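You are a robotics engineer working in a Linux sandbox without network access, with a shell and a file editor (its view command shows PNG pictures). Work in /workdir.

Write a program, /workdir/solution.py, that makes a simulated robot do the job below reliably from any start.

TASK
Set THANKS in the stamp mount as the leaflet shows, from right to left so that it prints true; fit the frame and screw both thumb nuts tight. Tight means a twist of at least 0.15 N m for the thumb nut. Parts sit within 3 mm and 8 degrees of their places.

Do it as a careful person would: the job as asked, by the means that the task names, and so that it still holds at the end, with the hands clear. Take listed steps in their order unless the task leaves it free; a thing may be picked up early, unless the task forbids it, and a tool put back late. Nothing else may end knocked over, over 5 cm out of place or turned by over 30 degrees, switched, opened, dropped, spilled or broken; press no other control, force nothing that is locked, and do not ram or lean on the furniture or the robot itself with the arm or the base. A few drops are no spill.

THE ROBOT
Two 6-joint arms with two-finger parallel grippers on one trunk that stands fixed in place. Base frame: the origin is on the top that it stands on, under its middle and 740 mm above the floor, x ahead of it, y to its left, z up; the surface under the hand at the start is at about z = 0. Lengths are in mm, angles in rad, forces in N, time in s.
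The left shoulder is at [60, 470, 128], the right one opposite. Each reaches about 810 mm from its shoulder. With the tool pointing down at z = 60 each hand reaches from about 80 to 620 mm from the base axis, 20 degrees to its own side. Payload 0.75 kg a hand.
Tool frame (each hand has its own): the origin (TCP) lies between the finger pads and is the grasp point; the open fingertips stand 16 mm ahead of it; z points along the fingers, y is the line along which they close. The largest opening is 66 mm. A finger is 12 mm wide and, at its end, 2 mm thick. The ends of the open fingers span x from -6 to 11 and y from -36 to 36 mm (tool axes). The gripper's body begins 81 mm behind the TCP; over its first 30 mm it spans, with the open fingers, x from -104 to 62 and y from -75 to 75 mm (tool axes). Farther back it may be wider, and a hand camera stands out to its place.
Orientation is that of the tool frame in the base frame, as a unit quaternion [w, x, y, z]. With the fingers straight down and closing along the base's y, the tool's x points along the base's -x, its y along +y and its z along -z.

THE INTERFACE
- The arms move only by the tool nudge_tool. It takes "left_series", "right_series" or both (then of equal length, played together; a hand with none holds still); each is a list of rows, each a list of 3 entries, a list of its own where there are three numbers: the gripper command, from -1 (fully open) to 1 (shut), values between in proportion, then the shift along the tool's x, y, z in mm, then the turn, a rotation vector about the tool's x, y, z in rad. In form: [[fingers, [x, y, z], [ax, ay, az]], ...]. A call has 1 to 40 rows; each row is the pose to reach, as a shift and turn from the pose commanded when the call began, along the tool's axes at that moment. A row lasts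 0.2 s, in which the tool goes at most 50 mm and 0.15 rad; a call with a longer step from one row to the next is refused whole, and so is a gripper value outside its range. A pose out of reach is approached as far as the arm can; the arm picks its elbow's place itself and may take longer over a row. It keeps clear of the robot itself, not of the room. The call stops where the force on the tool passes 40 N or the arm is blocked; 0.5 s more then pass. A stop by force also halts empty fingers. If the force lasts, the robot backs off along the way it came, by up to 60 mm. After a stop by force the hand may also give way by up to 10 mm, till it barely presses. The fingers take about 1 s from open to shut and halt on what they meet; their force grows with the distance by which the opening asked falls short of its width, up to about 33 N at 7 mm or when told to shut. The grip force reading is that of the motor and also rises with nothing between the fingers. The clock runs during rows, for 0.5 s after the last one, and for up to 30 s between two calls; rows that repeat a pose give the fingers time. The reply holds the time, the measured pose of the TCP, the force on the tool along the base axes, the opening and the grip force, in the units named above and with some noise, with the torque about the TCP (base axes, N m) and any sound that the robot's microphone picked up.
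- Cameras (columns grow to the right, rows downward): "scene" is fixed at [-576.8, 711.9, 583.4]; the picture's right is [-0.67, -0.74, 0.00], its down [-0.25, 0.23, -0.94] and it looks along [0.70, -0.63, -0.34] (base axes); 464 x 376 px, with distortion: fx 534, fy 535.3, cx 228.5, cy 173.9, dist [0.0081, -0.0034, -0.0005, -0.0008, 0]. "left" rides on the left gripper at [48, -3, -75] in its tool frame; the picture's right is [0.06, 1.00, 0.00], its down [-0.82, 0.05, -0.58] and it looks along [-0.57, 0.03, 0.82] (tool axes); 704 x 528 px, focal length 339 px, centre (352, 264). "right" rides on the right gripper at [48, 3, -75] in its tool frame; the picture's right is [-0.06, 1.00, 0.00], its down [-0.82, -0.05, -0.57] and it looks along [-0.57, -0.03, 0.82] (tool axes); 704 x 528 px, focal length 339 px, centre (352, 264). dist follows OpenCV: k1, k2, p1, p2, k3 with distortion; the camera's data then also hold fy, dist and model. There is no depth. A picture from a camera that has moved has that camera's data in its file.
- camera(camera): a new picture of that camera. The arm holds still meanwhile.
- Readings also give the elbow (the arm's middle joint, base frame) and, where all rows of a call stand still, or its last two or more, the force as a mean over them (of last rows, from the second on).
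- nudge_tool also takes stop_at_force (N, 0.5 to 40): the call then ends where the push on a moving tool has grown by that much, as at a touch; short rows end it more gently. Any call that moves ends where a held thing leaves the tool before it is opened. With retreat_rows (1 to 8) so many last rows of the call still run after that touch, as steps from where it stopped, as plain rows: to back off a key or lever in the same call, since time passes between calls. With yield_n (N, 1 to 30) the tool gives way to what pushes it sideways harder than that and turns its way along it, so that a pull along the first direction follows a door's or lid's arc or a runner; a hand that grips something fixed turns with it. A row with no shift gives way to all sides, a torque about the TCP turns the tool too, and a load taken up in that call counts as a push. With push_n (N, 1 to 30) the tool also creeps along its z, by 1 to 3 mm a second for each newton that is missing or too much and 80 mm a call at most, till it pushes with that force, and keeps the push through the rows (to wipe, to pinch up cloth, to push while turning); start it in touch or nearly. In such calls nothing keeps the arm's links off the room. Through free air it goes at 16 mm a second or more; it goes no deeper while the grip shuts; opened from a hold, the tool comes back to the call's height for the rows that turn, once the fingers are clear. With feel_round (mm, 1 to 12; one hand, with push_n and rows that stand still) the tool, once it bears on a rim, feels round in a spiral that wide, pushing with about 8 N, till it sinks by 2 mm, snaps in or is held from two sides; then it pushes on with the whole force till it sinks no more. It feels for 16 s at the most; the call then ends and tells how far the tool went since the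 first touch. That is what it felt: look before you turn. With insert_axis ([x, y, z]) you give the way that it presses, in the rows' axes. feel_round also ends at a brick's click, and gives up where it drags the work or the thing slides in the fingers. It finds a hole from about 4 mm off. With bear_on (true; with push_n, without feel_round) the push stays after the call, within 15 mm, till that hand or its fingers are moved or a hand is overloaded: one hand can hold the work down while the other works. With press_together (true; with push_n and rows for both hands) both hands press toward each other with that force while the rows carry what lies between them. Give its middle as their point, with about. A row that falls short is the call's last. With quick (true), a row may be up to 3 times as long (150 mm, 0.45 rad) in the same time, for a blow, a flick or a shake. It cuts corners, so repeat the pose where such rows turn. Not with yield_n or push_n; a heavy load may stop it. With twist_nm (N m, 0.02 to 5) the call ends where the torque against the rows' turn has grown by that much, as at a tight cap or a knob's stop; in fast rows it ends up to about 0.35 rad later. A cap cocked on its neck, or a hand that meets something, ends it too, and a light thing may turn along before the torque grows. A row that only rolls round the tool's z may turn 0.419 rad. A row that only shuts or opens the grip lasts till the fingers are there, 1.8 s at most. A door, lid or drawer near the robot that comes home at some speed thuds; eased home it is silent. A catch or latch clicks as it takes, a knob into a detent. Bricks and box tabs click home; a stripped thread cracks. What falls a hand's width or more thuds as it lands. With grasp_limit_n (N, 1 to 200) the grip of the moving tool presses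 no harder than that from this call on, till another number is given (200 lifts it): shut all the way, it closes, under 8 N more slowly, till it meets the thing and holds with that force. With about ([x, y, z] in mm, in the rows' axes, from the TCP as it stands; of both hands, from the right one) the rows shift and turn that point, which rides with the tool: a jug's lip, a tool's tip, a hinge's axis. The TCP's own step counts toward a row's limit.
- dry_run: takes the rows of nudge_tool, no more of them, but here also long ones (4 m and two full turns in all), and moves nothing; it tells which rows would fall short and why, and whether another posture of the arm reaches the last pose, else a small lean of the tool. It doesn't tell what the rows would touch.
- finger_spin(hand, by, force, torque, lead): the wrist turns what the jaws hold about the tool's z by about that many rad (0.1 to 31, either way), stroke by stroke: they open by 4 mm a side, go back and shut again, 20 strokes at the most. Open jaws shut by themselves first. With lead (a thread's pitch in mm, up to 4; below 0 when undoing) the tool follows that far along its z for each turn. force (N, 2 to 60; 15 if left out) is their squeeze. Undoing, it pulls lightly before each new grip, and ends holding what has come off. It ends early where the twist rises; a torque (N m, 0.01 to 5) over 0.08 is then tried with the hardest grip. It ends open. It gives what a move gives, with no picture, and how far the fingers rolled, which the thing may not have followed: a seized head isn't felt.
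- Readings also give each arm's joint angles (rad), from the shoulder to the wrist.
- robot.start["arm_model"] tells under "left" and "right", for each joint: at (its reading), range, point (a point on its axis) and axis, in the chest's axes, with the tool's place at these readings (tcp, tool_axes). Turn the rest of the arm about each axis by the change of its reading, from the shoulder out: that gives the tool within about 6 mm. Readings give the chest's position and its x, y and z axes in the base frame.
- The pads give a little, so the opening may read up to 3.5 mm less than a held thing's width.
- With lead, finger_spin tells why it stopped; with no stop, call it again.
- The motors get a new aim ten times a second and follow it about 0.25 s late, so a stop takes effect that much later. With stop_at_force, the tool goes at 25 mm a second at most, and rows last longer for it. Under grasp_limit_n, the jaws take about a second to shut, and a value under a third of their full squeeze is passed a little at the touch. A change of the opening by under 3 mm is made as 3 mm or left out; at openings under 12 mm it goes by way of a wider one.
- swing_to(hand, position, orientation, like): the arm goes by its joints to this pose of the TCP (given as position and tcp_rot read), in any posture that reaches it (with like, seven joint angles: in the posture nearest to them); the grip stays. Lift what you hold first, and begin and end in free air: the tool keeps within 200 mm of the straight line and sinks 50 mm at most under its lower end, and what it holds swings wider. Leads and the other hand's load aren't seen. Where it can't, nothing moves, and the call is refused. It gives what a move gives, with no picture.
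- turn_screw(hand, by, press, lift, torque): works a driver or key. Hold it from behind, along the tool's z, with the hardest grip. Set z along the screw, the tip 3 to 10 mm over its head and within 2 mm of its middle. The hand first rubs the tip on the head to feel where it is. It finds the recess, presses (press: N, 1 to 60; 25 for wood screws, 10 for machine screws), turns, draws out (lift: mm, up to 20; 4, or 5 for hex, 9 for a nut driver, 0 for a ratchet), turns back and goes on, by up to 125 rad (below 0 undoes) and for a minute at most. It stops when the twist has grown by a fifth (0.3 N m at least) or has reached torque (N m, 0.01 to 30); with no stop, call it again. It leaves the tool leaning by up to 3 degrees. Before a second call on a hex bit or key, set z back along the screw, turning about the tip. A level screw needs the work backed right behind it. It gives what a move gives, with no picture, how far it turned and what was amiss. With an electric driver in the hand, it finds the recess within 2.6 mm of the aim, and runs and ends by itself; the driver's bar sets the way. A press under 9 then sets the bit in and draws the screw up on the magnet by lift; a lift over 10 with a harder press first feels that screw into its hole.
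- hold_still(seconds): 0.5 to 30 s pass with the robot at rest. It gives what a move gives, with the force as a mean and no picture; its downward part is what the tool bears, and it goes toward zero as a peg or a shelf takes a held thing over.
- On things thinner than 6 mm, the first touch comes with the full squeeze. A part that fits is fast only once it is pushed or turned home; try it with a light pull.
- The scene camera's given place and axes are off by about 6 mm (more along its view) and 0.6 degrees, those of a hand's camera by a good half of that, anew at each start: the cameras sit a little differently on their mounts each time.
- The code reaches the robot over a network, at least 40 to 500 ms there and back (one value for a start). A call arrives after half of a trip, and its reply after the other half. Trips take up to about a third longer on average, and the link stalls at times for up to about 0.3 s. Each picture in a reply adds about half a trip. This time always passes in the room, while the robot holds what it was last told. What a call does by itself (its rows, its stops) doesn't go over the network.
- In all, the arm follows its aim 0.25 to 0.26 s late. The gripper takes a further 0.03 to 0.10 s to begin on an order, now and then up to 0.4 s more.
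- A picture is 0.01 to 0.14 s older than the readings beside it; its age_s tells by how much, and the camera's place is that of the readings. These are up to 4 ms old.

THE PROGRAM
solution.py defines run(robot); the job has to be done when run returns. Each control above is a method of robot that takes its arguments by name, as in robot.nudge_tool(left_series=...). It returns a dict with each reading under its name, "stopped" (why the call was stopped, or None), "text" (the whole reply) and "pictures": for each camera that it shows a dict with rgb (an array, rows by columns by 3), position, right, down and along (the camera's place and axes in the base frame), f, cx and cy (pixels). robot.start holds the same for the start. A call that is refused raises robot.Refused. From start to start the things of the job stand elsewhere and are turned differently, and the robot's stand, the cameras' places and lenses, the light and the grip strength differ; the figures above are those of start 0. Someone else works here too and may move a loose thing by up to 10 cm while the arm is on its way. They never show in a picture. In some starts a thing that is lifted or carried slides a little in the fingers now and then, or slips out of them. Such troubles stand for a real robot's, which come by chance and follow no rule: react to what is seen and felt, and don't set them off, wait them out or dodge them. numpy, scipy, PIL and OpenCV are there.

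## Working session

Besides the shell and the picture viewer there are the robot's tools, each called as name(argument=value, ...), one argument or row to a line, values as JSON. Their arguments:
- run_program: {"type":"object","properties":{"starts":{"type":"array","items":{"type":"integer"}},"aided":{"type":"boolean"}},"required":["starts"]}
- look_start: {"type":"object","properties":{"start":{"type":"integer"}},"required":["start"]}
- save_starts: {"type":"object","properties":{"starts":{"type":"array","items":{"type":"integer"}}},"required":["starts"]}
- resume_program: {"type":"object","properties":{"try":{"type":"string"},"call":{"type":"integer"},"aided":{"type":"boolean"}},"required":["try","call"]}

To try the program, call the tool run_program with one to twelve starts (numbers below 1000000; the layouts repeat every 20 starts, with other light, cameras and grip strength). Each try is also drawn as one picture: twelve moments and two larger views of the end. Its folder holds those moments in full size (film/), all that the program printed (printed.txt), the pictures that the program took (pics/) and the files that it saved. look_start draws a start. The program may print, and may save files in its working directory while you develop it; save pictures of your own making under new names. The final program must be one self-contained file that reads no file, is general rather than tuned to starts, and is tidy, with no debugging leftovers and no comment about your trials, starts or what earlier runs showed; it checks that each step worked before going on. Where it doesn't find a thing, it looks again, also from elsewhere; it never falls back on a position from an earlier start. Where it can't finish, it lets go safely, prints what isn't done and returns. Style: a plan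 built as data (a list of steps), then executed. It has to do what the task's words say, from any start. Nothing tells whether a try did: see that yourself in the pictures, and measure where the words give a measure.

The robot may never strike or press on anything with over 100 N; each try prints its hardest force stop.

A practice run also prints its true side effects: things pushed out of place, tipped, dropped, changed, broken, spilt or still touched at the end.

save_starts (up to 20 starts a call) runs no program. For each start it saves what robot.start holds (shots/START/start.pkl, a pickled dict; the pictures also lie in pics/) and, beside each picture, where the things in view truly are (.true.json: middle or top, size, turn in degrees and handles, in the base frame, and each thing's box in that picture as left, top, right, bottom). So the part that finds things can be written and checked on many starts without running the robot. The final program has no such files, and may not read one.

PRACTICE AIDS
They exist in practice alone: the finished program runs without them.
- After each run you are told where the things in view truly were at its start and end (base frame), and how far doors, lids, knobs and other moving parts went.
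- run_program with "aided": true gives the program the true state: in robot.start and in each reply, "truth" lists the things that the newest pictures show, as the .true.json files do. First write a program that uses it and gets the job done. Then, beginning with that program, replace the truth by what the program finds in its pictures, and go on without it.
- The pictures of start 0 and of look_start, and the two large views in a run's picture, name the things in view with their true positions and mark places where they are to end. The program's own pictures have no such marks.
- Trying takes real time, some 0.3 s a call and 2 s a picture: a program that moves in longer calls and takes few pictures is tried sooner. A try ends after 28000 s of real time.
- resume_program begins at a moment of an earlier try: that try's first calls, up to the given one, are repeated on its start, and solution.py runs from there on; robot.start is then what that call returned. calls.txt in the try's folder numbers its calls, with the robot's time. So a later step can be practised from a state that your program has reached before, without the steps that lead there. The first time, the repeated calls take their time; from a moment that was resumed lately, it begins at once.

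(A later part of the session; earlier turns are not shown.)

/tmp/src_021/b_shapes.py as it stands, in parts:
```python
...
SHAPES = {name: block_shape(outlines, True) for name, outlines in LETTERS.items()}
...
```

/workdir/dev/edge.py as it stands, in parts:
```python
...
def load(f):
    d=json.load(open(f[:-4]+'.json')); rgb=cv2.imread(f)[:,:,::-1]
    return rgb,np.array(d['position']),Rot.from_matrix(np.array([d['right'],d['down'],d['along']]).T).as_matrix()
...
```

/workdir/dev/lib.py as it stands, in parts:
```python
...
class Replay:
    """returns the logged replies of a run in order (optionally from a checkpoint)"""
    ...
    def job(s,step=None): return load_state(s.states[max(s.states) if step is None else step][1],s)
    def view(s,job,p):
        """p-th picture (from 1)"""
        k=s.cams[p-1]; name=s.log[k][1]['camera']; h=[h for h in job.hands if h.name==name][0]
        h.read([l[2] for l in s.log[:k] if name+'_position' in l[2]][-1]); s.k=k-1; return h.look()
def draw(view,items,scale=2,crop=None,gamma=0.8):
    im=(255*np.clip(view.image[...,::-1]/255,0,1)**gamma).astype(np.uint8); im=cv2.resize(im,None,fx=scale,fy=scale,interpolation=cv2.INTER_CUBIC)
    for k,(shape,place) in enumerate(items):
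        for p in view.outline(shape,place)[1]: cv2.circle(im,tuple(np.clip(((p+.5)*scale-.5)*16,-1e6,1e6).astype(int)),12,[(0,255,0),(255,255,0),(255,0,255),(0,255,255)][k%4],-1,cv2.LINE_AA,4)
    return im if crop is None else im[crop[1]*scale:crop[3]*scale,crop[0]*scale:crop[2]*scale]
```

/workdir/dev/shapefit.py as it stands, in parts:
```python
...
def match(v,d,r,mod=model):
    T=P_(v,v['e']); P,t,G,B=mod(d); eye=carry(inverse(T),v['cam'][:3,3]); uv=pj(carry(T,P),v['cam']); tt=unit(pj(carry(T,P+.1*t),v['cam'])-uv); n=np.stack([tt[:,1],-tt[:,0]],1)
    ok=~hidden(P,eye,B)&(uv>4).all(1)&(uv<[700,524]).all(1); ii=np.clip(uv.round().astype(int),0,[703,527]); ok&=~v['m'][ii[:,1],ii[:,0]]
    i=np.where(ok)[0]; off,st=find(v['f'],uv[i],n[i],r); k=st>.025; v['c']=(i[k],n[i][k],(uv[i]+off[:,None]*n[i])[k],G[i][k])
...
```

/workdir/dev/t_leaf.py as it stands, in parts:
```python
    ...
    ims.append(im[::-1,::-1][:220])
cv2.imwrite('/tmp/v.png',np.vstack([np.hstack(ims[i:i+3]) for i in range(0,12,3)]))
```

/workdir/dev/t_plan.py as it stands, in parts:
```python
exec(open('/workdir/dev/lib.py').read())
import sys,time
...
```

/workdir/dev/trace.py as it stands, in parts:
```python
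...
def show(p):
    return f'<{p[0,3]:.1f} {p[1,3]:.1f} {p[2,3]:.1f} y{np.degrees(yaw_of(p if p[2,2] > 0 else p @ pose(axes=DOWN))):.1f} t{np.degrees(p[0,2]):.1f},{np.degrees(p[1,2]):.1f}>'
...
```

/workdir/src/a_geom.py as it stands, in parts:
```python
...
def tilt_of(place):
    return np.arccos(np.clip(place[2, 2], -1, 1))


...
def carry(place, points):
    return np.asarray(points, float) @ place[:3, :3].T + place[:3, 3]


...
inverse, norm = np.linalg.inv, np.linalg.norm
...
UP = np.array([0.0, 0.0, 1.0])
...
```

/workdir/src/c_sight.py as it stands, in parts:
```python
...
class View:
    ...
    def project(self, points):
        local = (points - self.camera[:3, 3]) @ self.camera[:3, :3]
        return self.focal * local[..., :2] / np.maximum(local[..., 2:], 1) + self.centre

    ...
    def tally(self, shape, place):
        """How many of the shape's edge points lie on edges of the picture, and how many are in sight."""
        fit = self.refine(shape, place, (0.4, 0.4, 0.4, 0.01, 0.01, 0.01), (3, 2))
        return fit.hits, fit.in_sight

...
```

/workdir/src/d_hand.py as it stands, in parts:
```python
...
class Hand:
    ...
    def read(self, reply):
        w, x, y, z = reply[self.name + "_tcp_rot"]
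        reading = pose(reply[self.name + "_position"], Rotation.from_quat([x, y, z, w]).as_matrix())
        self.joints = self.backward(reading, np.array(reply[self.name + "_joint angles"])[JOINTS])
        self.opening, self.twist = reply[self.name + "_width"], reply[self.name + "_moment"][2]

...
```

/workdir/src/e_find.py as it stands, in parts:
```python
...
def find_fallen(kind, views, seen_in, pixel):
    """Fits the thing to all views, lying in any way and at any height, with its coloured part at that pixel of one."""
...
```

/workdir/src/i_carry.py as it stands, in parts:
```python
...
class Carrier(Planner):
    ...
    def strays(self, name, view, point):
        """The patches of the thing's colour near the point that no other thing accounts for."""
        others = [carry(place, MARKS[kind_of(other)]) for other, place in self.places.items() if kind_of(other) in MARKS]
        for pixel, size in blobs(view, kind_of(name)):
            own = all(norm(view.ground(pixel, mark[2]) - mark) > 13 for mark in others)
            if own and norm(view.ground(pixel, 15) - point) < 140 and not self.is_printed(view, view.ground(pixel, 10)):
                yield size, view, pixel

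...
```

```bash
cd /workdir; rm -rf /tmp/src_023; cp -r src /tmp/src_023; for d in runs/023_start*; do echo "== $d"; grep -E "DROPPED" $d/notes.txt | cut -c1-150; done
```

```text
== runs/023_start300
[40 p15 75s] DROPPED T <271.7 -79.8 63.5 y-30.1 t-0.1,-0.1> ['234,-60,21/0/51']
== runs/023_start301
[60 p19 101s] DROPPED H <101.8 -210.1 62.0 y-44.9 t0.2,0.0> ['96,-218,14/-46/0']
[118 p31 196s] DROPPED N <289.3 -56.2 63.7 y-90.7 t-0.0,-0.1> ['281,-83,61/99/0']
== runs/023_start302
[41 p15 74s] DROPPED T <355.0 108.4 61.5 y67.9 t0.4,0.0> ['387,143,14/85/0']
[93 p24 164s] DROPPED H <499.1 -319.3 62.1 y64.3 t-0.2,-0.3> ['523,-321,14/65/0']
[157 p35 286s] DROPPED N <333.4 -60.5 62.1 y-91.0 t0.0,-0.3> ['336,-75,61/96/0']
[238 p53 454s] DROPPED S <400.5 197.2 62.6 y43.8 t0.3,0.5> ['397,203,14/45/0']
[280 p62 534s] DROPPED frame <242.8 -119.8 83.6 y-0.4 t-0.3,-0.4> ['242,-118,14/-90/0']
[319 p71 607s] DROPPED first nut <158.7 68.2 75.3 y0.0 t0.2,-0.4> ['157,72,6/104/0', '427,-10,6/83/0']
== runs/023_start303
[40 p15 67s] DROPPED T <250.6 145.5 63.2 y48.5 t-0.5,0.5> ['233,131,9/-137/90']
[142 p35 233s] DROPPED N <459.3 -394.2 63.2 y77.7 t-0.2,0.0> ['459,-388,14/77/0']
[249 p56 418s] DROPPED first nut <335.4 -268.1 72.6 y-0.1 t-0.3,-0.1> ['159,9,6/86/0', '337,-263,6/23/0']
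== runs/023_start304
[40 p15 64s] DROPPED T <261.0 -150.6 62.6 y-53.0 t-0.1,0.1> ['189,-204,14/-12/0']
[237 p56 399s] DROPPED first nut <331.1 22.7 41.9 y29.9 t0.4,0.5> ['279,246,6/130/0', '334,21,41/-160/0']
[357 p63 704s] DROPPED second nut <206.7 87.8 69.9 y0.1 t-0.1,-0.1> ['259,186,6/140/0', '336,22,35/-174/0']
== runs/023_start305
[179 p38 306s] DROPPED S <211.0 -288.4 61.6 y45.6 t-9.8,-3.5> ['227,-342,9/-144/90']
== runs/023_start306
[40 p15 77s] DROPPED T <344.4 -106.6 61.5 y-83.7 t0.7,-1.1> ['464,-35,9/110/90']
== runs/023_start309
[63 p19 104s] DROPPED H <314.3 -151.2 61.6 y-37.2 t0.3,0.1> ['230,-195,13/86/104']
[198 p46 347s] DROPPED S <337.5 -21.9 32.3 y-90.4 t0.3,0.2> ['335,-24,38/-90/14']
[257 p58 450s] DROPPED frame <256.6 -75.4 80.3 y34.3 t-0.1,0.4> ['240,-77,14/-81/0']
[296 p67 520s] DROPPED first nut <206.3 -97.4 70.8 y37.5 t-0.0,-0.3> ['295,106,6/61/0', '148,-155,6/179/0']
[427 p78 837s] DROPPED second nut <202.8 43.0 72.5 y0.0 t-0.1,-0.0> ['246,86,13/45/90', '336,22,35/-80/0']
== runs/023_start312
[40 p15 67s] DROPPED T <341.4 -40.0 63.4 y60.3 t-0.2,0.2> ['352,-15,14/84/0']
[78 p22 129s] DROPPED H <284.6 -194.4 62.6 y-90.2 t-0.2,0.1> ['285,-184,36/96/18']
[197 p46 358s] DROPPED K <386.8 -98.0 63.1 y-149.0 t-0.0,-0.3> ['386,-99,14/-147/0']
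[289 p64 515s] DROPPED first nut <270.7 53.9 65.5 y-0.0 t0.3,0.5> ['272,53,6/164/0', '335,-436,6/108/0']
[416 p72 837s] DROPPED second nut <286.6 -273.9 70.7 y82.5 t0.1,-0.1> ['286,-77,35/-123/0', '306,-324,6/163/0']
== runs/023_start315
[200 p42 334s] DROPPED S <173.9 -122.3 64.9 y61.9 t0.4,-0.5> ['165,-86,19/-89/180']
== runs/023_start316
[117 p29 193s] DROPPED N <176.0 -176.8 64.1 y29.6 t0.0,-0.0> ['146,-198,14/-127/0']
[156 p36 251s] DROPPED K <377.8 64.7 62.7 y-41.8 t0.5,-0.4> ['391,120,14/-21/0']
[190 p43 302s] DROPPED S <261.0 -246.4 60.4 y60.5 t-0.5,-0.1> ['262,-242,14/61/0']
[362 p61 671s] DROPPED second nut <331.9 -169.4 71.9 y87.2 t0.1,-0.1> ['335,21,35/-3/0', '323,-226,6/-131/180']
== runs/023_start318
[41 p15 68s] DROPPED T <330.8 -115.5 61.4 y-90.2 t0.1,0.1> ['385,-164,15/0/108']
```

```bash
cd /workdir; for s in 300 301 305 306 315 318; do echo "== $s"; awk '/DROPPED/{n=0} {a[n++]=$0} END{for(i=0;i<n;i++)print a[i]}' runs/023_start$s/notes.txt | grep -vE "  lower|   fitted [THAK]|\] mount|slid" | head -19 | cut -c1-190; done
```

```text
== 300
[40 p15 75s] DROPPED T <271.7 -79.8 63.5 y-30.1 t-0.1,-0.1> ['234,-60,21/0/51']
[40 p15 75s] TROUBLE fit T let go on purpose
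[42 p15 77s] ==== STEP 2 fit T
[49 p18 94s] found T <221.6 -62.1 0.0 y-5.0 t0.0,0.0> 0.81 ['234,-60,21/0/51']
[49 p18 94s] spot T <221.7 -62.1 0.1 y-3.1 t0.1,-0.1> 59 0.41 False ['234,-60,21/0/51']
[49 p18 94s] fallen T 3 3 <256.1 -57.6 21.3 y-170.5 t-57.3,-1.5> 169 0.42 [242.12 -58.02  21.34] ['234,-60,21/0/51']
[49 p18 94s] fallen T 3 3 <256.4 -56.9 21.6 y178.4 t-57.3,0.3> 168 0.42 [242.42 -56.81  21.38] ['234,-60,21/0/51']
[49 p18 94s] fallen T 3 3 <231.8 -62.7 9.2 y86.8 t6.0,-1.2> 194 0.37 [233.23 -62.98  23.17] ['234,-60,21/0/51']
[77 p31 156s] found T <224.1 -62.5 0.0 y-10.0 t0.0,0.0> 0.71 ['234,-60,21/0/51']
[77 p31 156s] approach T left 9.56 <221.0 -65.4 27.3 y-100.0 t9.0,-1.6> relay
[81 p32 172s] spot T <224.1 -61.1 0.5 y-5.5 t-0.2,0.0> 58 0.34 False ['234,-60,21/0/51']
[85 p33 181s] found T <222.4 -60.6 0.0 y10.0 t0.0,0.0> 0.80 ['234,-60,21/0/51']
[85 p33 181s] spot T <222.3 -60.9 0.4 y8.3 t0.1,-0.1> 56 0.33 False ['234,-60,21/0/51']
[90 p35 195s] found T <221.8 -61.8 0.0 y-5.0 t0.0,0.0> 0.87 ['234,-60,21/0/51']
[90 p35 195s] spot T <222.0 -62.1 0.3 y-3.2 t0.4,0.2> 89 0.52 False ['234,-60,21/0/51']
[90 p35 195s] fallen T 3 3 <226.7 -62.9 -2.1 y-0.8 t-10.7,4.0> 227 0.46 [224.05 -61.98  11.64] ['234,-60,21/0/51']
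[90 p35 195s] fallen T 3 3 <247.3 -61.4 18.8 y176.3 t-56.8,-0.0> 222 0.51 [233.46 -61.43  16.87] ['234,-60,21/0/51']
[90 p35 195s] fallen T 3 3 <226.7 -63.3 -3.4 y-1.5 t-7.4,4.3> 208 0.42 [224.92 -62.21  10.43] ['234,-60,21/0/51']
[118 p48 262s] found T <223.3 -62.3 0.0 y-10.0 t0.0,0.0> 0.69 ['234,-60,21/0/51']
== 301
[118 p31 196s] DROPPED N <289.3 -56.2 63.7 y-90.7 t-0.0,-0.1> ['281,-83,61/99/0']
[118 p31 196s] TROUBLE fit N let go on purpose
[120 p31 198s] ==== STEP 6 fit N
[122 p32 199s]    fitted N <-0.1 6.3 17.8 y-89.4 t-0.0,-0.1> 35 0.58 False ['281,-83,61/99/0']
[125 p33 208s]    fitted N <0.1 9.9 17.5 y-90.1 t-0.1,-0.1> 30 0.50 False ['281,-83,61/99/0']
[128 p34 216s]    fitted N <-0.1 8.5 21.9 y-90.3 t0.0,0.1> 36 0.60 False ['281,-83,61/99/0']
[131 p35 224s]    fitted N <-0.5 8.9 17.8 y-89.5 t-0.1,0.0> 21 0.35 False ['281,-83,61/99/0']
[131 p35 224s] TROUBLE fit N not seen at its seat: N
[131 p35 224s] ==== STEP 7 fit N
[131 p35 224s] approach N right 0.21 <290.6 -64.2 49.4 y-90.9 t-0.0,-0.1> direct
[135 p36 233s] spot N <290.6 -62.0 22.3 y-92.0 t0.4,-0.4> 99 0.57 True ['281,-83,61/99/0']
[138 p36 239s] take N (-0.6 0.3 0.4 | -0.1 0.1 0.1) 0.00 17.10
[138 p36 239s] TROUBLE fit N the grasp on N missed
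[140 p36 242s] ==== STEP 8 fit N
[140 p36 242s] approach N right 0.45 <290.7 -65.6 49.7 y-92.0 t-0.4,0.4> direct
[143 p37 244s] spot N <289.7 -62.1 21.6 y-92.1 t1.3,-0.7> 90 0.52 True ['287,-98,61/149/0']
[146 p37 250s] take N (-0.5 -0.3 -0.1 | -0.2 -0.0 0.1) 0.00 15.90
[146 p37 250s] TROUBLE fit N the grasp on N missed
[148 p37 253s] ==== STEP 9 fit N
== 305
[179 p38 306s] DROPPED S <211.0 -288.4 61.6 y45.6 t-9.8,-3.5> ['227,-342,9/-144/90']
[179 p38 306s] TROUBLE fit S let go on purpose
[181 p38 309s] ==== STEP 7 fit S
[188 p41 323s] fallen S 3 1 <239.3 -331.1 9.6 y48.1 t-37.9,-41.8> 188 0.41 [ 230.08 -341.34   12.02] ['227,-342,9/-144/90']
[236 p63 390s] TROUBLE fit S S is not to be found
[236 p63 390s] ==== STEP 8 fit S
[284 p85 450s] TROUBLE fit S S is not to be found
[284 p85 450s] ==== STEP 9 fit S
[332 p107 510s] TROUBLE fit S S is not to be found
[332 p107 510s] ==== STEP 10 fit S
[380 p129 570s] TROUBLE fit S S is not to be found
[380 p129 570s] ==== STEP 11 end
[382 p129 574s] END cpu 60.82
== 306
[40 p15 77s] DROPPED T <344.4 -106.6 61.5 y-83.7 t0.7,-1.1> ['464,-35,9/110/90']
[40 p15 77s] TROUBLE fit T let go on purpose
[42 p15 80s] ==== STEP 2 fit T
[50 p18 101s] fallen T 3 1 <457.4 -21.7 9.6 y-69.6 t19.9,-53.7> 255 0.72 [462.3  -34.83   9.74] ['464,-35,9/110/90']
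[50 p18 101s] approach T right 5.87 <464.4 -40.6 25.7 y110.3 t-8.4,23.0> relay
[54 p19 119s] spot T <458.3 -20.4 10.0 y-69.8 t19.9,-53.7> 138 0.91 True ['464,-35,9/110/90']
[57 p19 125s] take T (1.2 0.7 0.5 | -0.3 0.2 0.0) 21.10 21.80
[57 p19 125s] relay <156.0 -40.0 2.9 y30.0 t14.9,8.5> <149.5 -44.6 27.5 y-150.2 t36.4,20.8>
[62 p20 136s] held T (0.1 -0.7 1.0 | 0.2 -0.5 -0.3) 82 0.93 <154.5 -41.0 35.8 y29.7 t15.3,7.8> ['159,-39,51/30/17'] 21.10
[67 p20 146s] approach T right 0.00 <159.1 -39.2 27.5 y29.9 t0.0,0.0> direct
[68 p20 148s] REPLY nudge_tool None ["right hand out of reach, approached as far as the arm can: row 6 (row 6: the arm would meet the robot's body; short by 0.0 mm and 0.052 rad)"]
[68 p20 148s] TROUBLE fit T the right hand did not get through its move: it fell short
[69 p20 149s] ==== STEP 3 fit T
[69 p20 149s] approach T right 0.00 <159.1 -39.2 27.5 y29.9 t0.0,0.0> direct
[70 p20 150s] REPLY nudge_tool None ["right hand out of reach, approached as far as the arm can: row 2 (row 2: the arm would meet the robot's body; short by 3.0 mm and 0.122 rad)"]
[70 p20 150s] TROUBLE fit T the right hand did not get through its move: it fell short
[71 p20 151s] ==== STEP 4 fit T
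[71 p20 151s] approach T right 0.00 <159.1 -39.2 27.5 y29.9 t0.0,0.0> direct
[72 p20 153s] REPLY nudge_tool None ["right hand out of reach, approached as far as the arm can: row 1 (row 1: the arm would meet the robot's body; short by 3.0 mm and 0.035 rad)"]
== 315
[200 p42 334s] DROPPED S <173.9 -122.3 64.9 y61.9 t0.4,-0.5> ['165,-86,19/-89/180']
[200 p42 334s] TROUBLE fit S let go on purpose
[202 p42 337s] ==== STEP 7 fit S
[257 p67 415s] TROUBLE fit S S is not to be found
[257 p67 415s] ==== STEP 8 fit S
[305 p89 478s] TROUBLE fit S S is not to be found
[305 p89 478s] ==== STEP 9 fit S
[353 p111 541s] TROUBLE fit S S is not to be found
[353 p111 541s] ==== STEP 10 fit S
[401 p133 604s] TROUBLE fit S S is not to be found
[401 p133 604s] ==== STEP 11 end
[403 p133 608s] END cpu 52.88
== 318
[41 p15 68s] DROPPED T <330.8 -115.5 61.4 y-90.2 t0.1,0.1> ['385,-164,15/0/108']
[41 p15 68s] TROUBLE fit T let go on purpose
[43 p15 69s] ==== STEP 2 fit T
[54 p19 93s] TROUBLE fit T not seen at its seat: T
[54 p19 93s] ==== STEP 3 fit T
[54 p19 93s] approach T right 0.22 <332.6 -123.0 45.2 y-90.2 t0.0,0.0> direct
[58 p20 101s] spot T <335.6 -113.8 14.1 y-90.1 t-0.6,-0.2> 58 0.45 False ['385,-164,15/0/108']
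[66 p23 120s] fallen T 3 1 <374.6 -177.8 10.7 y-128.6 t33.8,46.1> 177 0.42 [ 382.8  -166.53    9.63] ['385,-164,15/0/108']
[114 p45 188s] TROUBLE fit T T is not to be found
[114 p45 188s] ==== STEP 4 fit T
[162 p67 248s] TROUBLE fit T T is not to be found
[162 p67 248s] ==== STEP 5 fit T
[210 p89 308s] TROUBLE fit T T is not to be found
[210 p89 308s] ==== STEP 6 end
[212 p89 311s] END cpu 44.32
```

```bash
cd /workdir; awk '/DROPPED second/{f=1} f' runs/023_start316/notes.txt | grep -vE "   fitted [THAKNS] " | sed "s/'33[56],2[0-9],35[^']*',\?//" | head -75 | cut -c1-200
```

```text
[362 p61 671s] DROPPED second nut <331.9 -169.4 71.9 y87.2 t0.1,-0.1> [ '323,-226,6/-131/180']
[362 p61 671s] TROUBLE fit second nut let go on purpose
[364 p61 673s] ==== STEP 15 fit second nut
[364 p61 673s] ==== STEP 16 tighten second nut
[366 p62 674s] mount (-1.4 -1.6 -0.4 | -0.2 0.0 0.0) 639 0.84
[366 p62 674s]    fitted frame <-0.3 -0.0 25.7 y180.0 t-0.0,-0.1> 158 1.00 True ['334,-71,28/90/0']
[366 p62 674s]    fitted second nut <0.0 -92.4 29.4 y90.0 t0.0,-0.0> 14 0.21 False [ '323,-226,6/-131/180']
[368 p62 682s] grip (-0.2 0.1 -1.3 | -0.0 0.0 -0.2) [ '323,-226,6/-131/180'] ['334,-71,20/-90/0']
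[369 p62 683s] TROUBLE tighten second nut the grasp on second nut missed
[371 p62 686s] ==== STEP 17 fit second nut
[374 p63 692s] found second nut <322.9 -230.9 -0.3 y-0.0 t-0.2,0.0> 0.75 ['334,21,35/-3/0', '323,-226,6/-131/180']
[374 p63 692s] spot second nut <322.9 -230.9 -0.4 y-0.0 t-0.2,0.0> 74 0.85 True ['334,21,35/-3/0', '323,-226,6/-131/180']
[374 p63 692s] approach second nut right 0.02 <322.8 -234.3 17.8 y-90.0 t0.2,-0.0> direct
[378 p64 700s] spot second nut <323.1 -230.3 0.4 y0.0 t0.0,0.1> 68 0.77 True ['334,21,35/-3/0', '323,-226,6/-131/180']
[381 p64 705s] take second nut (0.5 0.5 -0.5 | -0.1 0.2 -0.2) 24.50 26.10
[386 p65 714s] held second nut (0.6 -0.2 -2.1 | 0.3 -0.0 0.0) 64 0.89 <336.2 -167.7 63.8 y179.4 t-0.1,0.1> ['334,21,35/-3/0', '336,-162,70/46/180'] 24.50
[386 p65 714s] mount (-2.0 -1.5 -0.4 | -0.2 0.0 0.2) 569 0.83
[388 p66 718s] held second nut (0.0 -0.2 -0.3 | -0.1 -0.0 -0.0) 64 0.89 <334.9 -169.0 43.4 y179.5 t0.1,0.1> ['334,21,35/-3/0', '335,-164,50/46/180'] 24.50
[388 p66 718s] mount (-2.0 -1.6 -0.5 | -0.2 0.0 0.2) 569 0.85
[389 p66 721s]   lower (0.0 -0.3 6.4 | -0.1 0.0 0.2) [0.3, 1.1, 4.5] ['334,21,35/-3/0', '335,-164,48/46/180']
[390 p66 722s]   lower (-0.1 -0.4 4.3 | -0.1 0.0 0.2) [-0.9, 1.0, 5.3] ['334,21,35/-3/0', '335,-163,45/46/180']
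[391 p66 723s]   lower (-0.2 -0.8 1.2 | -0.2 0.0 0.2) [1.5, 1.7, 3.8] ['334,21,35/-3/0', '335,-163,42/46/180']
[392 p66 724s]   lower (0.2 -0.3 -1.8 | -0.2 0.1 0.3) [1.1, 2.5, 4.8] ['334,21,35/-3/0', '334,-164,39/47/180']
[394 p66 731s] stroke 3.23 <335.7 -171.2 50.4 y-95.8 t0.2,0.2> 24.50 ([7.6, 8.1, 3.3], [-0.03, -0.02, 0.08]) 34.59 ['334,21,35/-3/0', '336,-163,35/-139/180'] ['335,-71,20/-90/0']
[395 p66 732s] ==== STEP 18 tighten second nut
[399 p67 741s] mount (-1.1 -1.2 -0.4 | -0.2 -0.0 0.5) 647 0.85
[399 p67 741s]    fitted frame <-0.3 -0.1 25.7 y180.0 t-0.0,-0.1> 158 1.00 True ['334,-71,28/90/0']
[399 p67 741s]    fitted second nut <0.1 -92.6 31.2 y180.0 t-0.0,-0.0> 75 0.85 True ['334,21,35/-3/0', '336,-163,36/-140/180']
[401 p67 748s] grip (-0.4 0.9 -1.0 | -0.0 0.1 0.1) ['334,21,35/-3/0', '336,-163,36/-140/180'] ['335,-71,20/-90/0']
[404 p67 759s] stroke 5.18 <336.3 -170.6 51.7 y-96.5 t0.3,0.6> 24.50 ([6.1, 6.2, 6.9], [-0.18, 0.19, 0.09]) 30.38 [ '337,-162,35/-78/180'] ['335,-70,20/-90/0']
[410 p67 774s] grip (0.5 0.7 -0.8 | 0.1 0.3 0.2) [ '336,-162,36/-79/180'] ['335,-70,20/-90/0']
[413 p67 787s] stroke 5.16 <336.5 -170.2 50.4 y-95.8 t0.4,0.5> 24.50 ([5.0, 5.9, 6.7], [-0.22, 0.05, 0.11]) 29.56 [ '337,-162,35/-19/180'] ['336,-70,20/-90/0']
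[419 p67 802s] grip (0.3 0.6 -0.1 | 0.1 0.1 -0.0) [ '337,-162,36/-19/180'] ['336,-70,20/-90/0']
[422 p67 813s] stroke 5.17 <336.5 -170.5 48.8 y-96.3 t0.2,0.7> 24.50 ([1.3, 2.6, 7.2], [-0.08, 0.03, 0.1]) 28.88 [ '337,-162,35/40/180'] ['336,-70,20/-90/0']
[428 p67 828s] grip (-0.4 -0.6 -1.8 | 0.1 0.2 -0.2) [ '337,-162,36/40/180'] ['336,-70,20/-90/0']
[431 p67 841s] stroke 5.17 <336.5 -171.3 50.4 y-96.1 t0.3,0.2> 24.50 ([5.4, 4.7, 6.2], [-0.15, 0.27, 0.06]) 28.88 [ '337,-162,35/100/180'] ['336,-70,20/-90/0']
[438 p67 856s]   deeper 2.68 1.87 (1.1 0.2 -0.1 | 0.1 0.0 -0.1)
[438 p67 856s] grip (1.1 0.2 -0.1 | 0.1 0.0 -0.1) [ '337,-162,36/100/180'] ['336,-70,20/-90/0']
[441 p67 869s] stroke 5.17 <336.5 -170.9 49.1 y-96.1 t0.1,0.5> 24.50 ([6.9, 7.0, 5.8], [-0.14, 0.16, 0.07]) 28.88 [ '337,-162,35/160/180'] ['336,-71,20/-90/0']
[447 p67 884s] grip (-0.5 0.1 -1.1 | 0.1 0.3 -0.0) [ '337,-162,36/160/180'] ['336,-71,20/-90/0']
[450 p67 897s] stroke 5.16 <336.4 -171.5 49.8 y-96.1 t0.2,0.6> 24.50 ([4.3, 4.1, 7.3], [-0.13, 0.03, 0.14]) 28.88 [ '337,-162,35/-140/180'] ['336,-71,20/-90/0']
[456 p67 912s] grip (0.2 -0.5 -1.1 | 0.1 0.4 -0.0) [ '337,-162,36/-140/180'] ['336,-71,20/-90/0']
[459 p67 923s] stroke 5.16 <336.2 -170.6 49.7 y-96.1 t0.5,0.5> 24.50 ([4.5, 6.5, 8.6], [-0.25, 0.31, 0.07]) 28.88 [ '337,-161,35/-79/180'] ['336,-70,20/-90/0']
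[465 p67 937s] grip (1.0 0.4 -0.9 | 0.1 0.0 -0.1) [ '337,-161,36/-79/180'] ['336,-70,20/-90/0']
[468 p67 950s] stroke 5.18 <336.6 -170.3 49.8 y-96.1 t0.3,0.3> 24.50 ([3.3, 5.1, 6.5], [-0.15, 0.09, 0.14]) 28.88 [ '337,-162,35/-19/180'] ['336,-70,20/-90/0']
[474 p67 965s] grip (-0.5 -0.0 -0.6 | 0.1 0.0 -0.0) [ '337,-162,36/-19/180'] ['336,-70,20/-90/0']
[477 p67 977s] stroke 5.17 <336.5 -171.5 49.7 y-96.0 t0.5,0.5> 24.50 ([4.2, 4.3, 6.9], [-0.1, 0.18, 0.06]) 28.88 [ '337,-162,35/40/180'] ['336,-71,20/-90/0']
[483 p67 992s] grip (1.7 0.8 0.5 | 0.1 0.1 -0.1) [ '337,-162,36/40/180'] ['336,-70,20/-90/0']
[486 p67 1004s] stroke 5.18 <336.7 -169.3 49.3 y-95.9 t0.5,0.6> 24.50 ([4.1, 6.6, 5.3], [-0.21, 0.15, 0.07]) 28.88 [ '337,-162,35/100/180'] ['336,-70,20/-90/0']
[492 p67 1018s] grip (0.4 0.0 -1.2 | -0.1 -0.1 0.1) [ '337,-162,36/101/180'] ['336,-70,20/-90/0']
[495 p67 1030s] stroke 5.17 <336.5 -170.9 49.0 y-96.3 t0.3,0.3> 24.50 ([5.8, 6.3, 7.4], [-0.2, 0.35, 0.04]) 28.88 [ '337,-163,35/160/180'] ['336,-71,20/-90/0']
[501 p67 1045s] grip (1.3 -0.5 -1.2 | 0.1 0.3 -0.2) [ '337,-163,36/160/180'] ['336,-71,20/-90/0']
[504 p67 1058s] stroke 5.18 <336.5 -170.3 49.2 y-96.2 t0.2,0.4> 24.50 ([5.1, 6.3, 6.1], [-0.07, 0.2, 0.02]) 28.88 [ '337,-162,35/-140/180'] ['336,-70,20/-90/0']
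[510 p67 1073s] grip (0.9 -0.2 -1.1 | 0.2 0.3 -0.2) [ '337,-162,36/-140/180'] ['336,-70,20/-90/0']
[513 p67 1087s] stroke 5.17 <336.7 -170.2 49.5 y-96.2 t0.1,0.5> 24.50 ([2.7, 4.1, 6.7], [-0.16, 0.32, 0.09]) 28.88 [ '337,-162,35/-80/180'] ['336,-70,20/-90/0']
[519 p67 1102s] grip (0.1 -0.4 -1.6 | 0.1 0.3 -0.3) [ '337,-162,36/-80/180'] ['336,-70,20/-90/0']
[522 p67 1114s] stroke 5.18 <336.2 -170.4 50.6 y-96.3 t0.5,0.3> 24.50 ([2.2, 3.0, 5.2], [-0.1, 0.1, 0.09]) 28.88 [ '337,-161,35/-20/180'] ['336,-70,20/-90/0']
[528 p67 1128s] grip (0.6 1.2 -0.1 | 0.1 0.4 -0.2) [ '337,-161,36/-20/180'] ['336,-70,20/-90/0']
[531 p67 1140s] stroke 5.18 <336.5 -171.1 48.0 y-96.3 t0.0,0.6> 24.50 ([2.5, 4.0, 7.8], [0.04, 0.14, 0.07]) 28.88 [ '337,-162,35/40/180'] ['336,-70,20/-90/0']
[537 p67 1154s] grip (0.8 0.6 -1.4 | 0.1 0.2 -0.1) [ '337,-162,36/40/180'] ['336,-70,20/-90/0']
[540 p67 1166s] stroke 5.17 <336.5 -170.6 49.4 y-96.2 t0.3,0.6> 24.50 ([4.1, 5.8, 6.7], [-0.17, 0.16, 0.08]) 28.88 [ '337,-162,35/100/180'] ['336,-71,20/-90/0']
[546 p67 1181s] grip (0.4 -0.4 -1.0 | 0.1 0.2 0.0) [ '337,-162,36/100/180'] ['336,-71,20/-90/0']
[549 p67 1194s] stroke 5.16 <336.6 -170.4 49.8 y-96.1 t0.4,0.6> 24.50 ([4.0, 4.9, 6.6], [-0.11, 0.09, 0.15]) 28.88 [ '337,-162,35/160/180'] ['336,-70,20/-90/0']
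[550 p67 1195s] TROUBLE tighten second nut second nut does not come tight
[551 p67 1196s] ==== STEP 19 tighten second nut
[554 p68 1203s] mount (-0.0 -0.2 -0.5 | -0.2 -0.1 0.1) 636 0.83
[554 p68 1203s]    fitted frame <-0.4 -0.0 25.8 y180.0 t-0.0,-0.2> 159 1.00 True ['336,-70,28/90/0']
[554 p68 1203s]    fitted second nut <0.6 -92.2 31.5 y180.0 t0.0,-0.1> 72 0.82 True [ '337,-162,36/160/180']
[556 p68 1211s] grip (0.2 0.3 -0.7 | -0.2 0.2 0.2) [ '337,-162,36/160/180'] ['336,-70,20/-90/0']
[559 p68 1222s] stroke 5.17 <336.6 -168.7 50.6 y-95.7 t0.3,0.5> 24.50 ([-0.6, 2.4, 4.3], [0.15, -0.17, 0.08]) 30.71 [ '337,-161,35/-139/180'] ['336,-69,20/-90/0']
[565 p68 1237s] grip (0.8 0.2 -0.2 | 0.0 0.3 -0.1) [ '337,-161,36/-139/180'] ['336,-69,20/-90/0']
[568 p68 1251s] stroke 5.19 <336.5 -168.3 49.4 y-96.1 t0.4,0.6> 24.50 ([5.1, 5.2, 7.2], [-0.22, 0.28, 0.06]) 29.88 [ '337,-161,35/-80/180'] ['336,-69,20/-90/0']
[574 p68 1266s] grip (1.5 -0.5 -1.7 | -0.1 0.3 0.1) [ '337,-161,36/-80/180'] ['336,-69,20/-90/0']
[577 p68 1281s] stroke 5.17 <336.8 -168.3 49.6 y-96.0 t0.4,0.4> 24.50 ([1.9, 3.6, 6.5], [0.02, 0.19, 0.02]) 29.06 [ '337,-161,35/-19/180'] ['336,-69,20/-90/0']
[583 p68 1296s] grip (0.8 -0.1 -0.6 | -0.1 0.4 -0.2) [ '337,-161,36/-19/180'] ['336,-69,20/-90/0']
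```

```bash
cd /workdir; grep -E "spot (first|second)|held (first|second)" runs/023_start316/notes.txt | cut -c1-60; cat > /tmp/q.py <<'EOF'
exec(open('dev/lib.py').read())
import re
r=Replay('23/316'); job=r.job(1); ims=[]
for l in open(r.d+'/notes.txt'):
    m=re.match(r'\[\d+ p(\d+) \d+s\] (spot|held) (first|second) nut.*?<(\S+) (\S+) (\S+) ',l)
    if m:
        v=r.view(job,int(m[1])); x,y=v.project(np.array([float(m[4]),float(m[5]),float(m[6])+6])).astype(int)
        im=draw(v,[],2,(x-70,y-70,x+70,y+70)); im=cv2.resize(im,(280,280)); cv2.putText(im,f'p{m[1]} {m[2]} {m[3]}',(3,15),0,.5,(0,255,0)); ims.append(im)
ims+=[ims[0]*0]*(-len(ims)%5)
cv2.imwrite('/tmp/v.png',np.vstack([np.hstack(ims[k:k+5]) for k in range(0,len(ims),5)]))
EOF
python3 /tmp/q.py
```

```text
[248 p55 396s] spot first nut <464.4 122.8 -0.2 y0.0 t-0.1,-
[256 p56 410s] held first nut (-0.2 1.6 -0.9 | 0.0 -0.1 0.0)
[258 p57 413s] held first nut (-0.0 -0.1 0.0 | -0.1 0.1 -0.0
[355 p60 660s] spot second nut <278.1 -311.2 0.1 y-0.0 t0.0,
[374 p63 692s] spot second nut <322.9 -230.9 -0.4 y-0.0 t-0.
[378 p64 700s] spot second nut <323.1 -230.3 0.4 y0.0 t0.0,0
[386 p65 714s] held second nut (0.6 -0.2 -2.1 | 0.3 -0.0 0.0
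[388 p66 718s] held second nut (0.0 -0.2 -0.3 | -0.1 -0.0 -0
```

View /tmp/v.png

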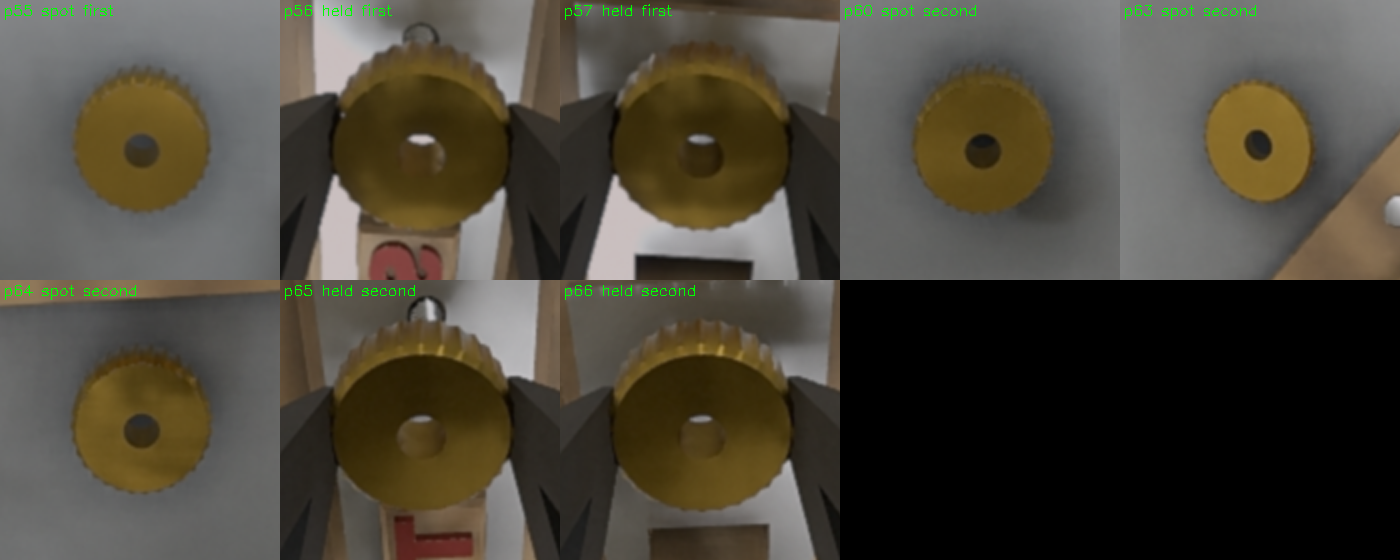

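```bash
cd /workdir; cat > /tmp/q.py <<'EOF'
exec(open('dev/lib.py').read())
import time
rows=[]
for n,step,name,ps in [('23/305',7,'S',(39,40,41)),('23/318',3,'T',(21,22,23)),('23/300',2,'T',(16,17,18)),('23/306',2,'T',(16,17,18))]:
    r=Replay(n); job=r.job(step); vs=[r.view(job,p) for p in ps]
    pt=job.traces.get(name); pt=job.places.pop(name)[:3,3] if pt is None else pt
    st=[s for v in vs for s in job.strays(name,v,pt)]
    _,v,px=max(st,key=lambda s:s[0]); t=time.time(); f=find_fallen(name,vs,v,px)
    print(n,[v.hand.name for v in vs],show(f.place),np.degrees(tilt_of(f.place)),f.hits,f.share,time.time()-t,[v.tally(SHAPES[name],f.place) for v in vs])
    ims=[]
    for v in vs:
        x,y=v.project(carry(f.place,14*UP)).astype(int); x=np.clip(x,60,644); y=np.clip(y,45,483); ims.append(draw(v,[(SHAPES[name],f.place)],3,(x-60,y-45,x+60,y+45)))
    rows.append(np.hstack(ims))
cv2.imwrite('/tmp/v.png',np.vstack(rows))
EOF
python3 /tmp/q.py 2>&1 | cut -c1-200
```

```text
23/305 ['right', 'right', 'right'] <239.3 -331.1 9.6 y48.1 t-37.9,-41.8> 79.9284191611281 188 0.4113785557986871 17.45263695716858 [(55, 169), (56, 141), (77, 147)]
23/318 ['right', 'right', 'right'] <374.6 -177.8 10.7 y-128.6 t33.8,46.1> 94.28459902283734 177 0.41843971631205673 13.227129936218262 [(43, 113), (55, 153), (79, 157)]
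23/300 ['right', 'right', 'right'] <256.1 -57.6 21.3 y-170.5 t-57.3,-1.5> 89.97116227326875 169 0.41935483870967744 8.956226825714111 [(64, 138), (38, 113), (67, 152)]
23/306 ['right', 'right', 'right'] <457.4 -21.7 9.6 y-69.6 t19.9,-53.7> 89.44117592058029 255 0.7203389830508474 8.377397775650024 [(109, 156), (53, 71), (93, 127)]
```

View /tmp/v.png

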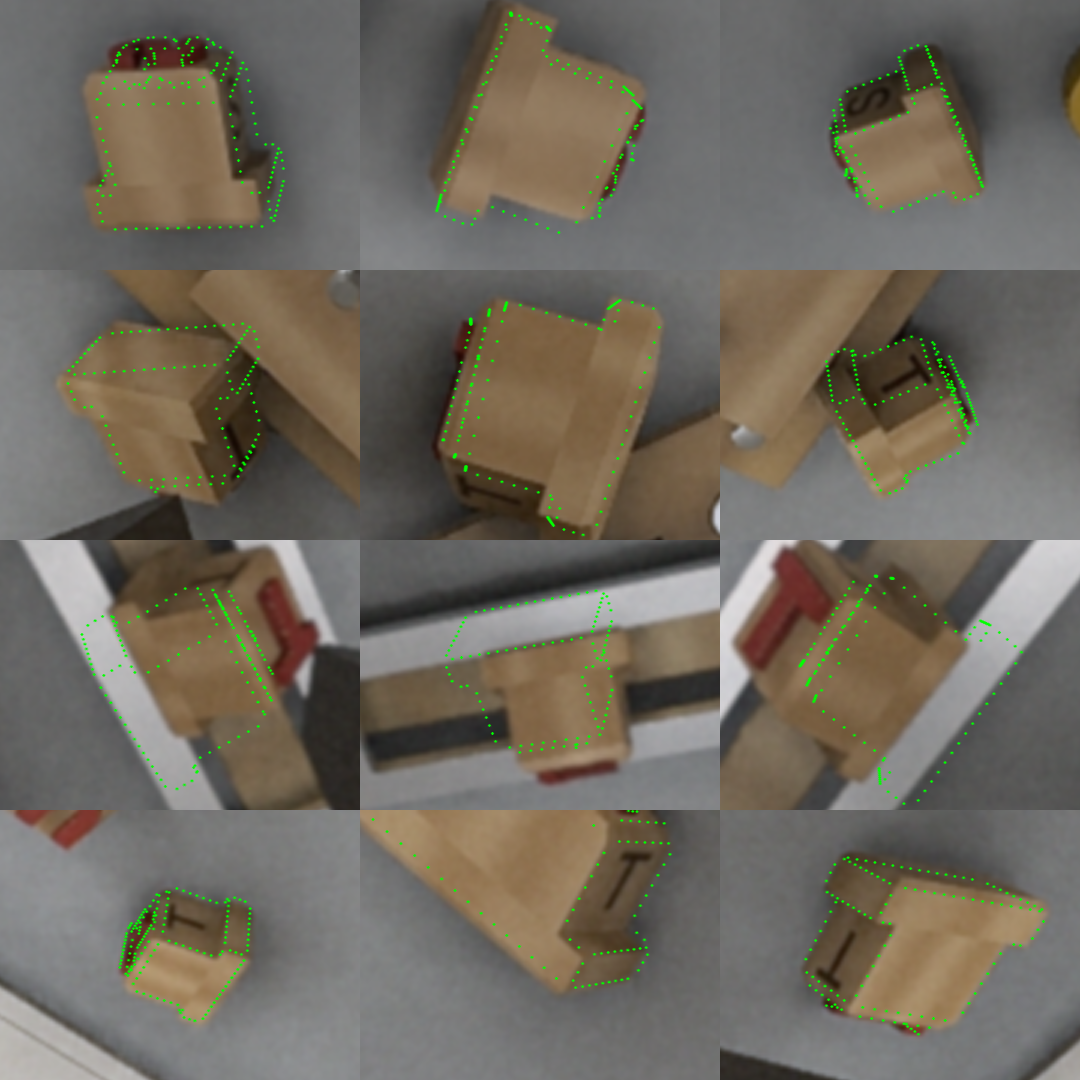

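```bash
cd /workdir; cat > /tmp/q.py <<'EOF'
import glob,pickle,numpy as np,re
for d in sorted(glob.glob('runs/018_start*')+glob.glob('runs/02[012]_start*')):
    log,_=pickle.load(open(d+'/log.pkl','rb')); last={}; out=[]; shut=-1
    for k,(m,kw,rep) in enumerate(log):
        s=kw.get('left_series') or kw.get('right_series')
        if s and s[-1][0]>0.9: shut=k
        if rep.get('stopped') and 'left the tool' in rep['stopped']:
            h='left' if 'left_series' in kw else 'right'; out.append(f"SLIP@{k} z{rep[h+'_position'][2]:.0f} rows{len(s)}")
        for t in rep.get('truth') or []:
            n=t['name']; c=np.array(t['centre'])
            if n in('thumb nut','leaflet') or abs(c[1])>450 or c[1]>300: continue
            if n in last and np.linalg.norm(c-last[n][0])>12 and shut<last[n][1]: out.append(f"{n}@{k} by {np.linalg.norm(c-last[n][0]):.0f} turn {t['yaw']-last[n][2]:.0f}")
            last[n]=(c,k,t['yaw'])
    if out: print(d[5:],out)
EOF
python3 /tmp/q.py; for f in runs/02[0123]_start*/notes.txt; do grep -H -A3 "approach.*nut" $f | grep "spot" | grep False | cut -c1-170; done | head
```

```text
018_start11 ['letter t block@34 by 66 turn 4', 'SLIP@203 z91 rows6']
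018_start2 ['letter t block@47 by 53 turn 0', 'letter t block@48 by 38 turn 1', 'SLIP@238 z72 rows4']
018_start9 ['SLIP@176 z90 rows6']
020_start2 ['letter a block@92 by 71 turn -2', 'SLIP@226 z91 rows6']
021_start11 ['letter t block@31 by 67 turn -2']
021_start115 ['letter t block@49 by 55 turn 0', 'letter t block@50 by 29 turn 0']
021_start117 ['letter t block@33 by 70 turn -8', 'letter t block@34 by 22 turn 0']
021_start13 ['letter k block@167 by 68 turn -2']
021_start7 ['SLIP@367 z90 rows7', 'SLIP@387 z81 rows20']
022_start201 ['letter t block@32 by 71 turn 0']
022_start202 ['letter t block@33 by 68 turn -1', 'letter t block@34 by 19 turn 1', 'SLIP@353 z87 rows15']
022_start203 ['letter t block@32 by 60 turn 2', 'SLIP@318 z90 rows6']
022_start204 ['letter t block@32 by 69 turn -4']
022_start206 ['letter a block@77 by 73 turn 1']
022_start211 ['SLIP@178 z92 rows6']
022_start214 ['letter s block@93 by 87 turn 6', 'SLIP@221 z91 rows6', 'SLIP@346 z92 rows6']
```

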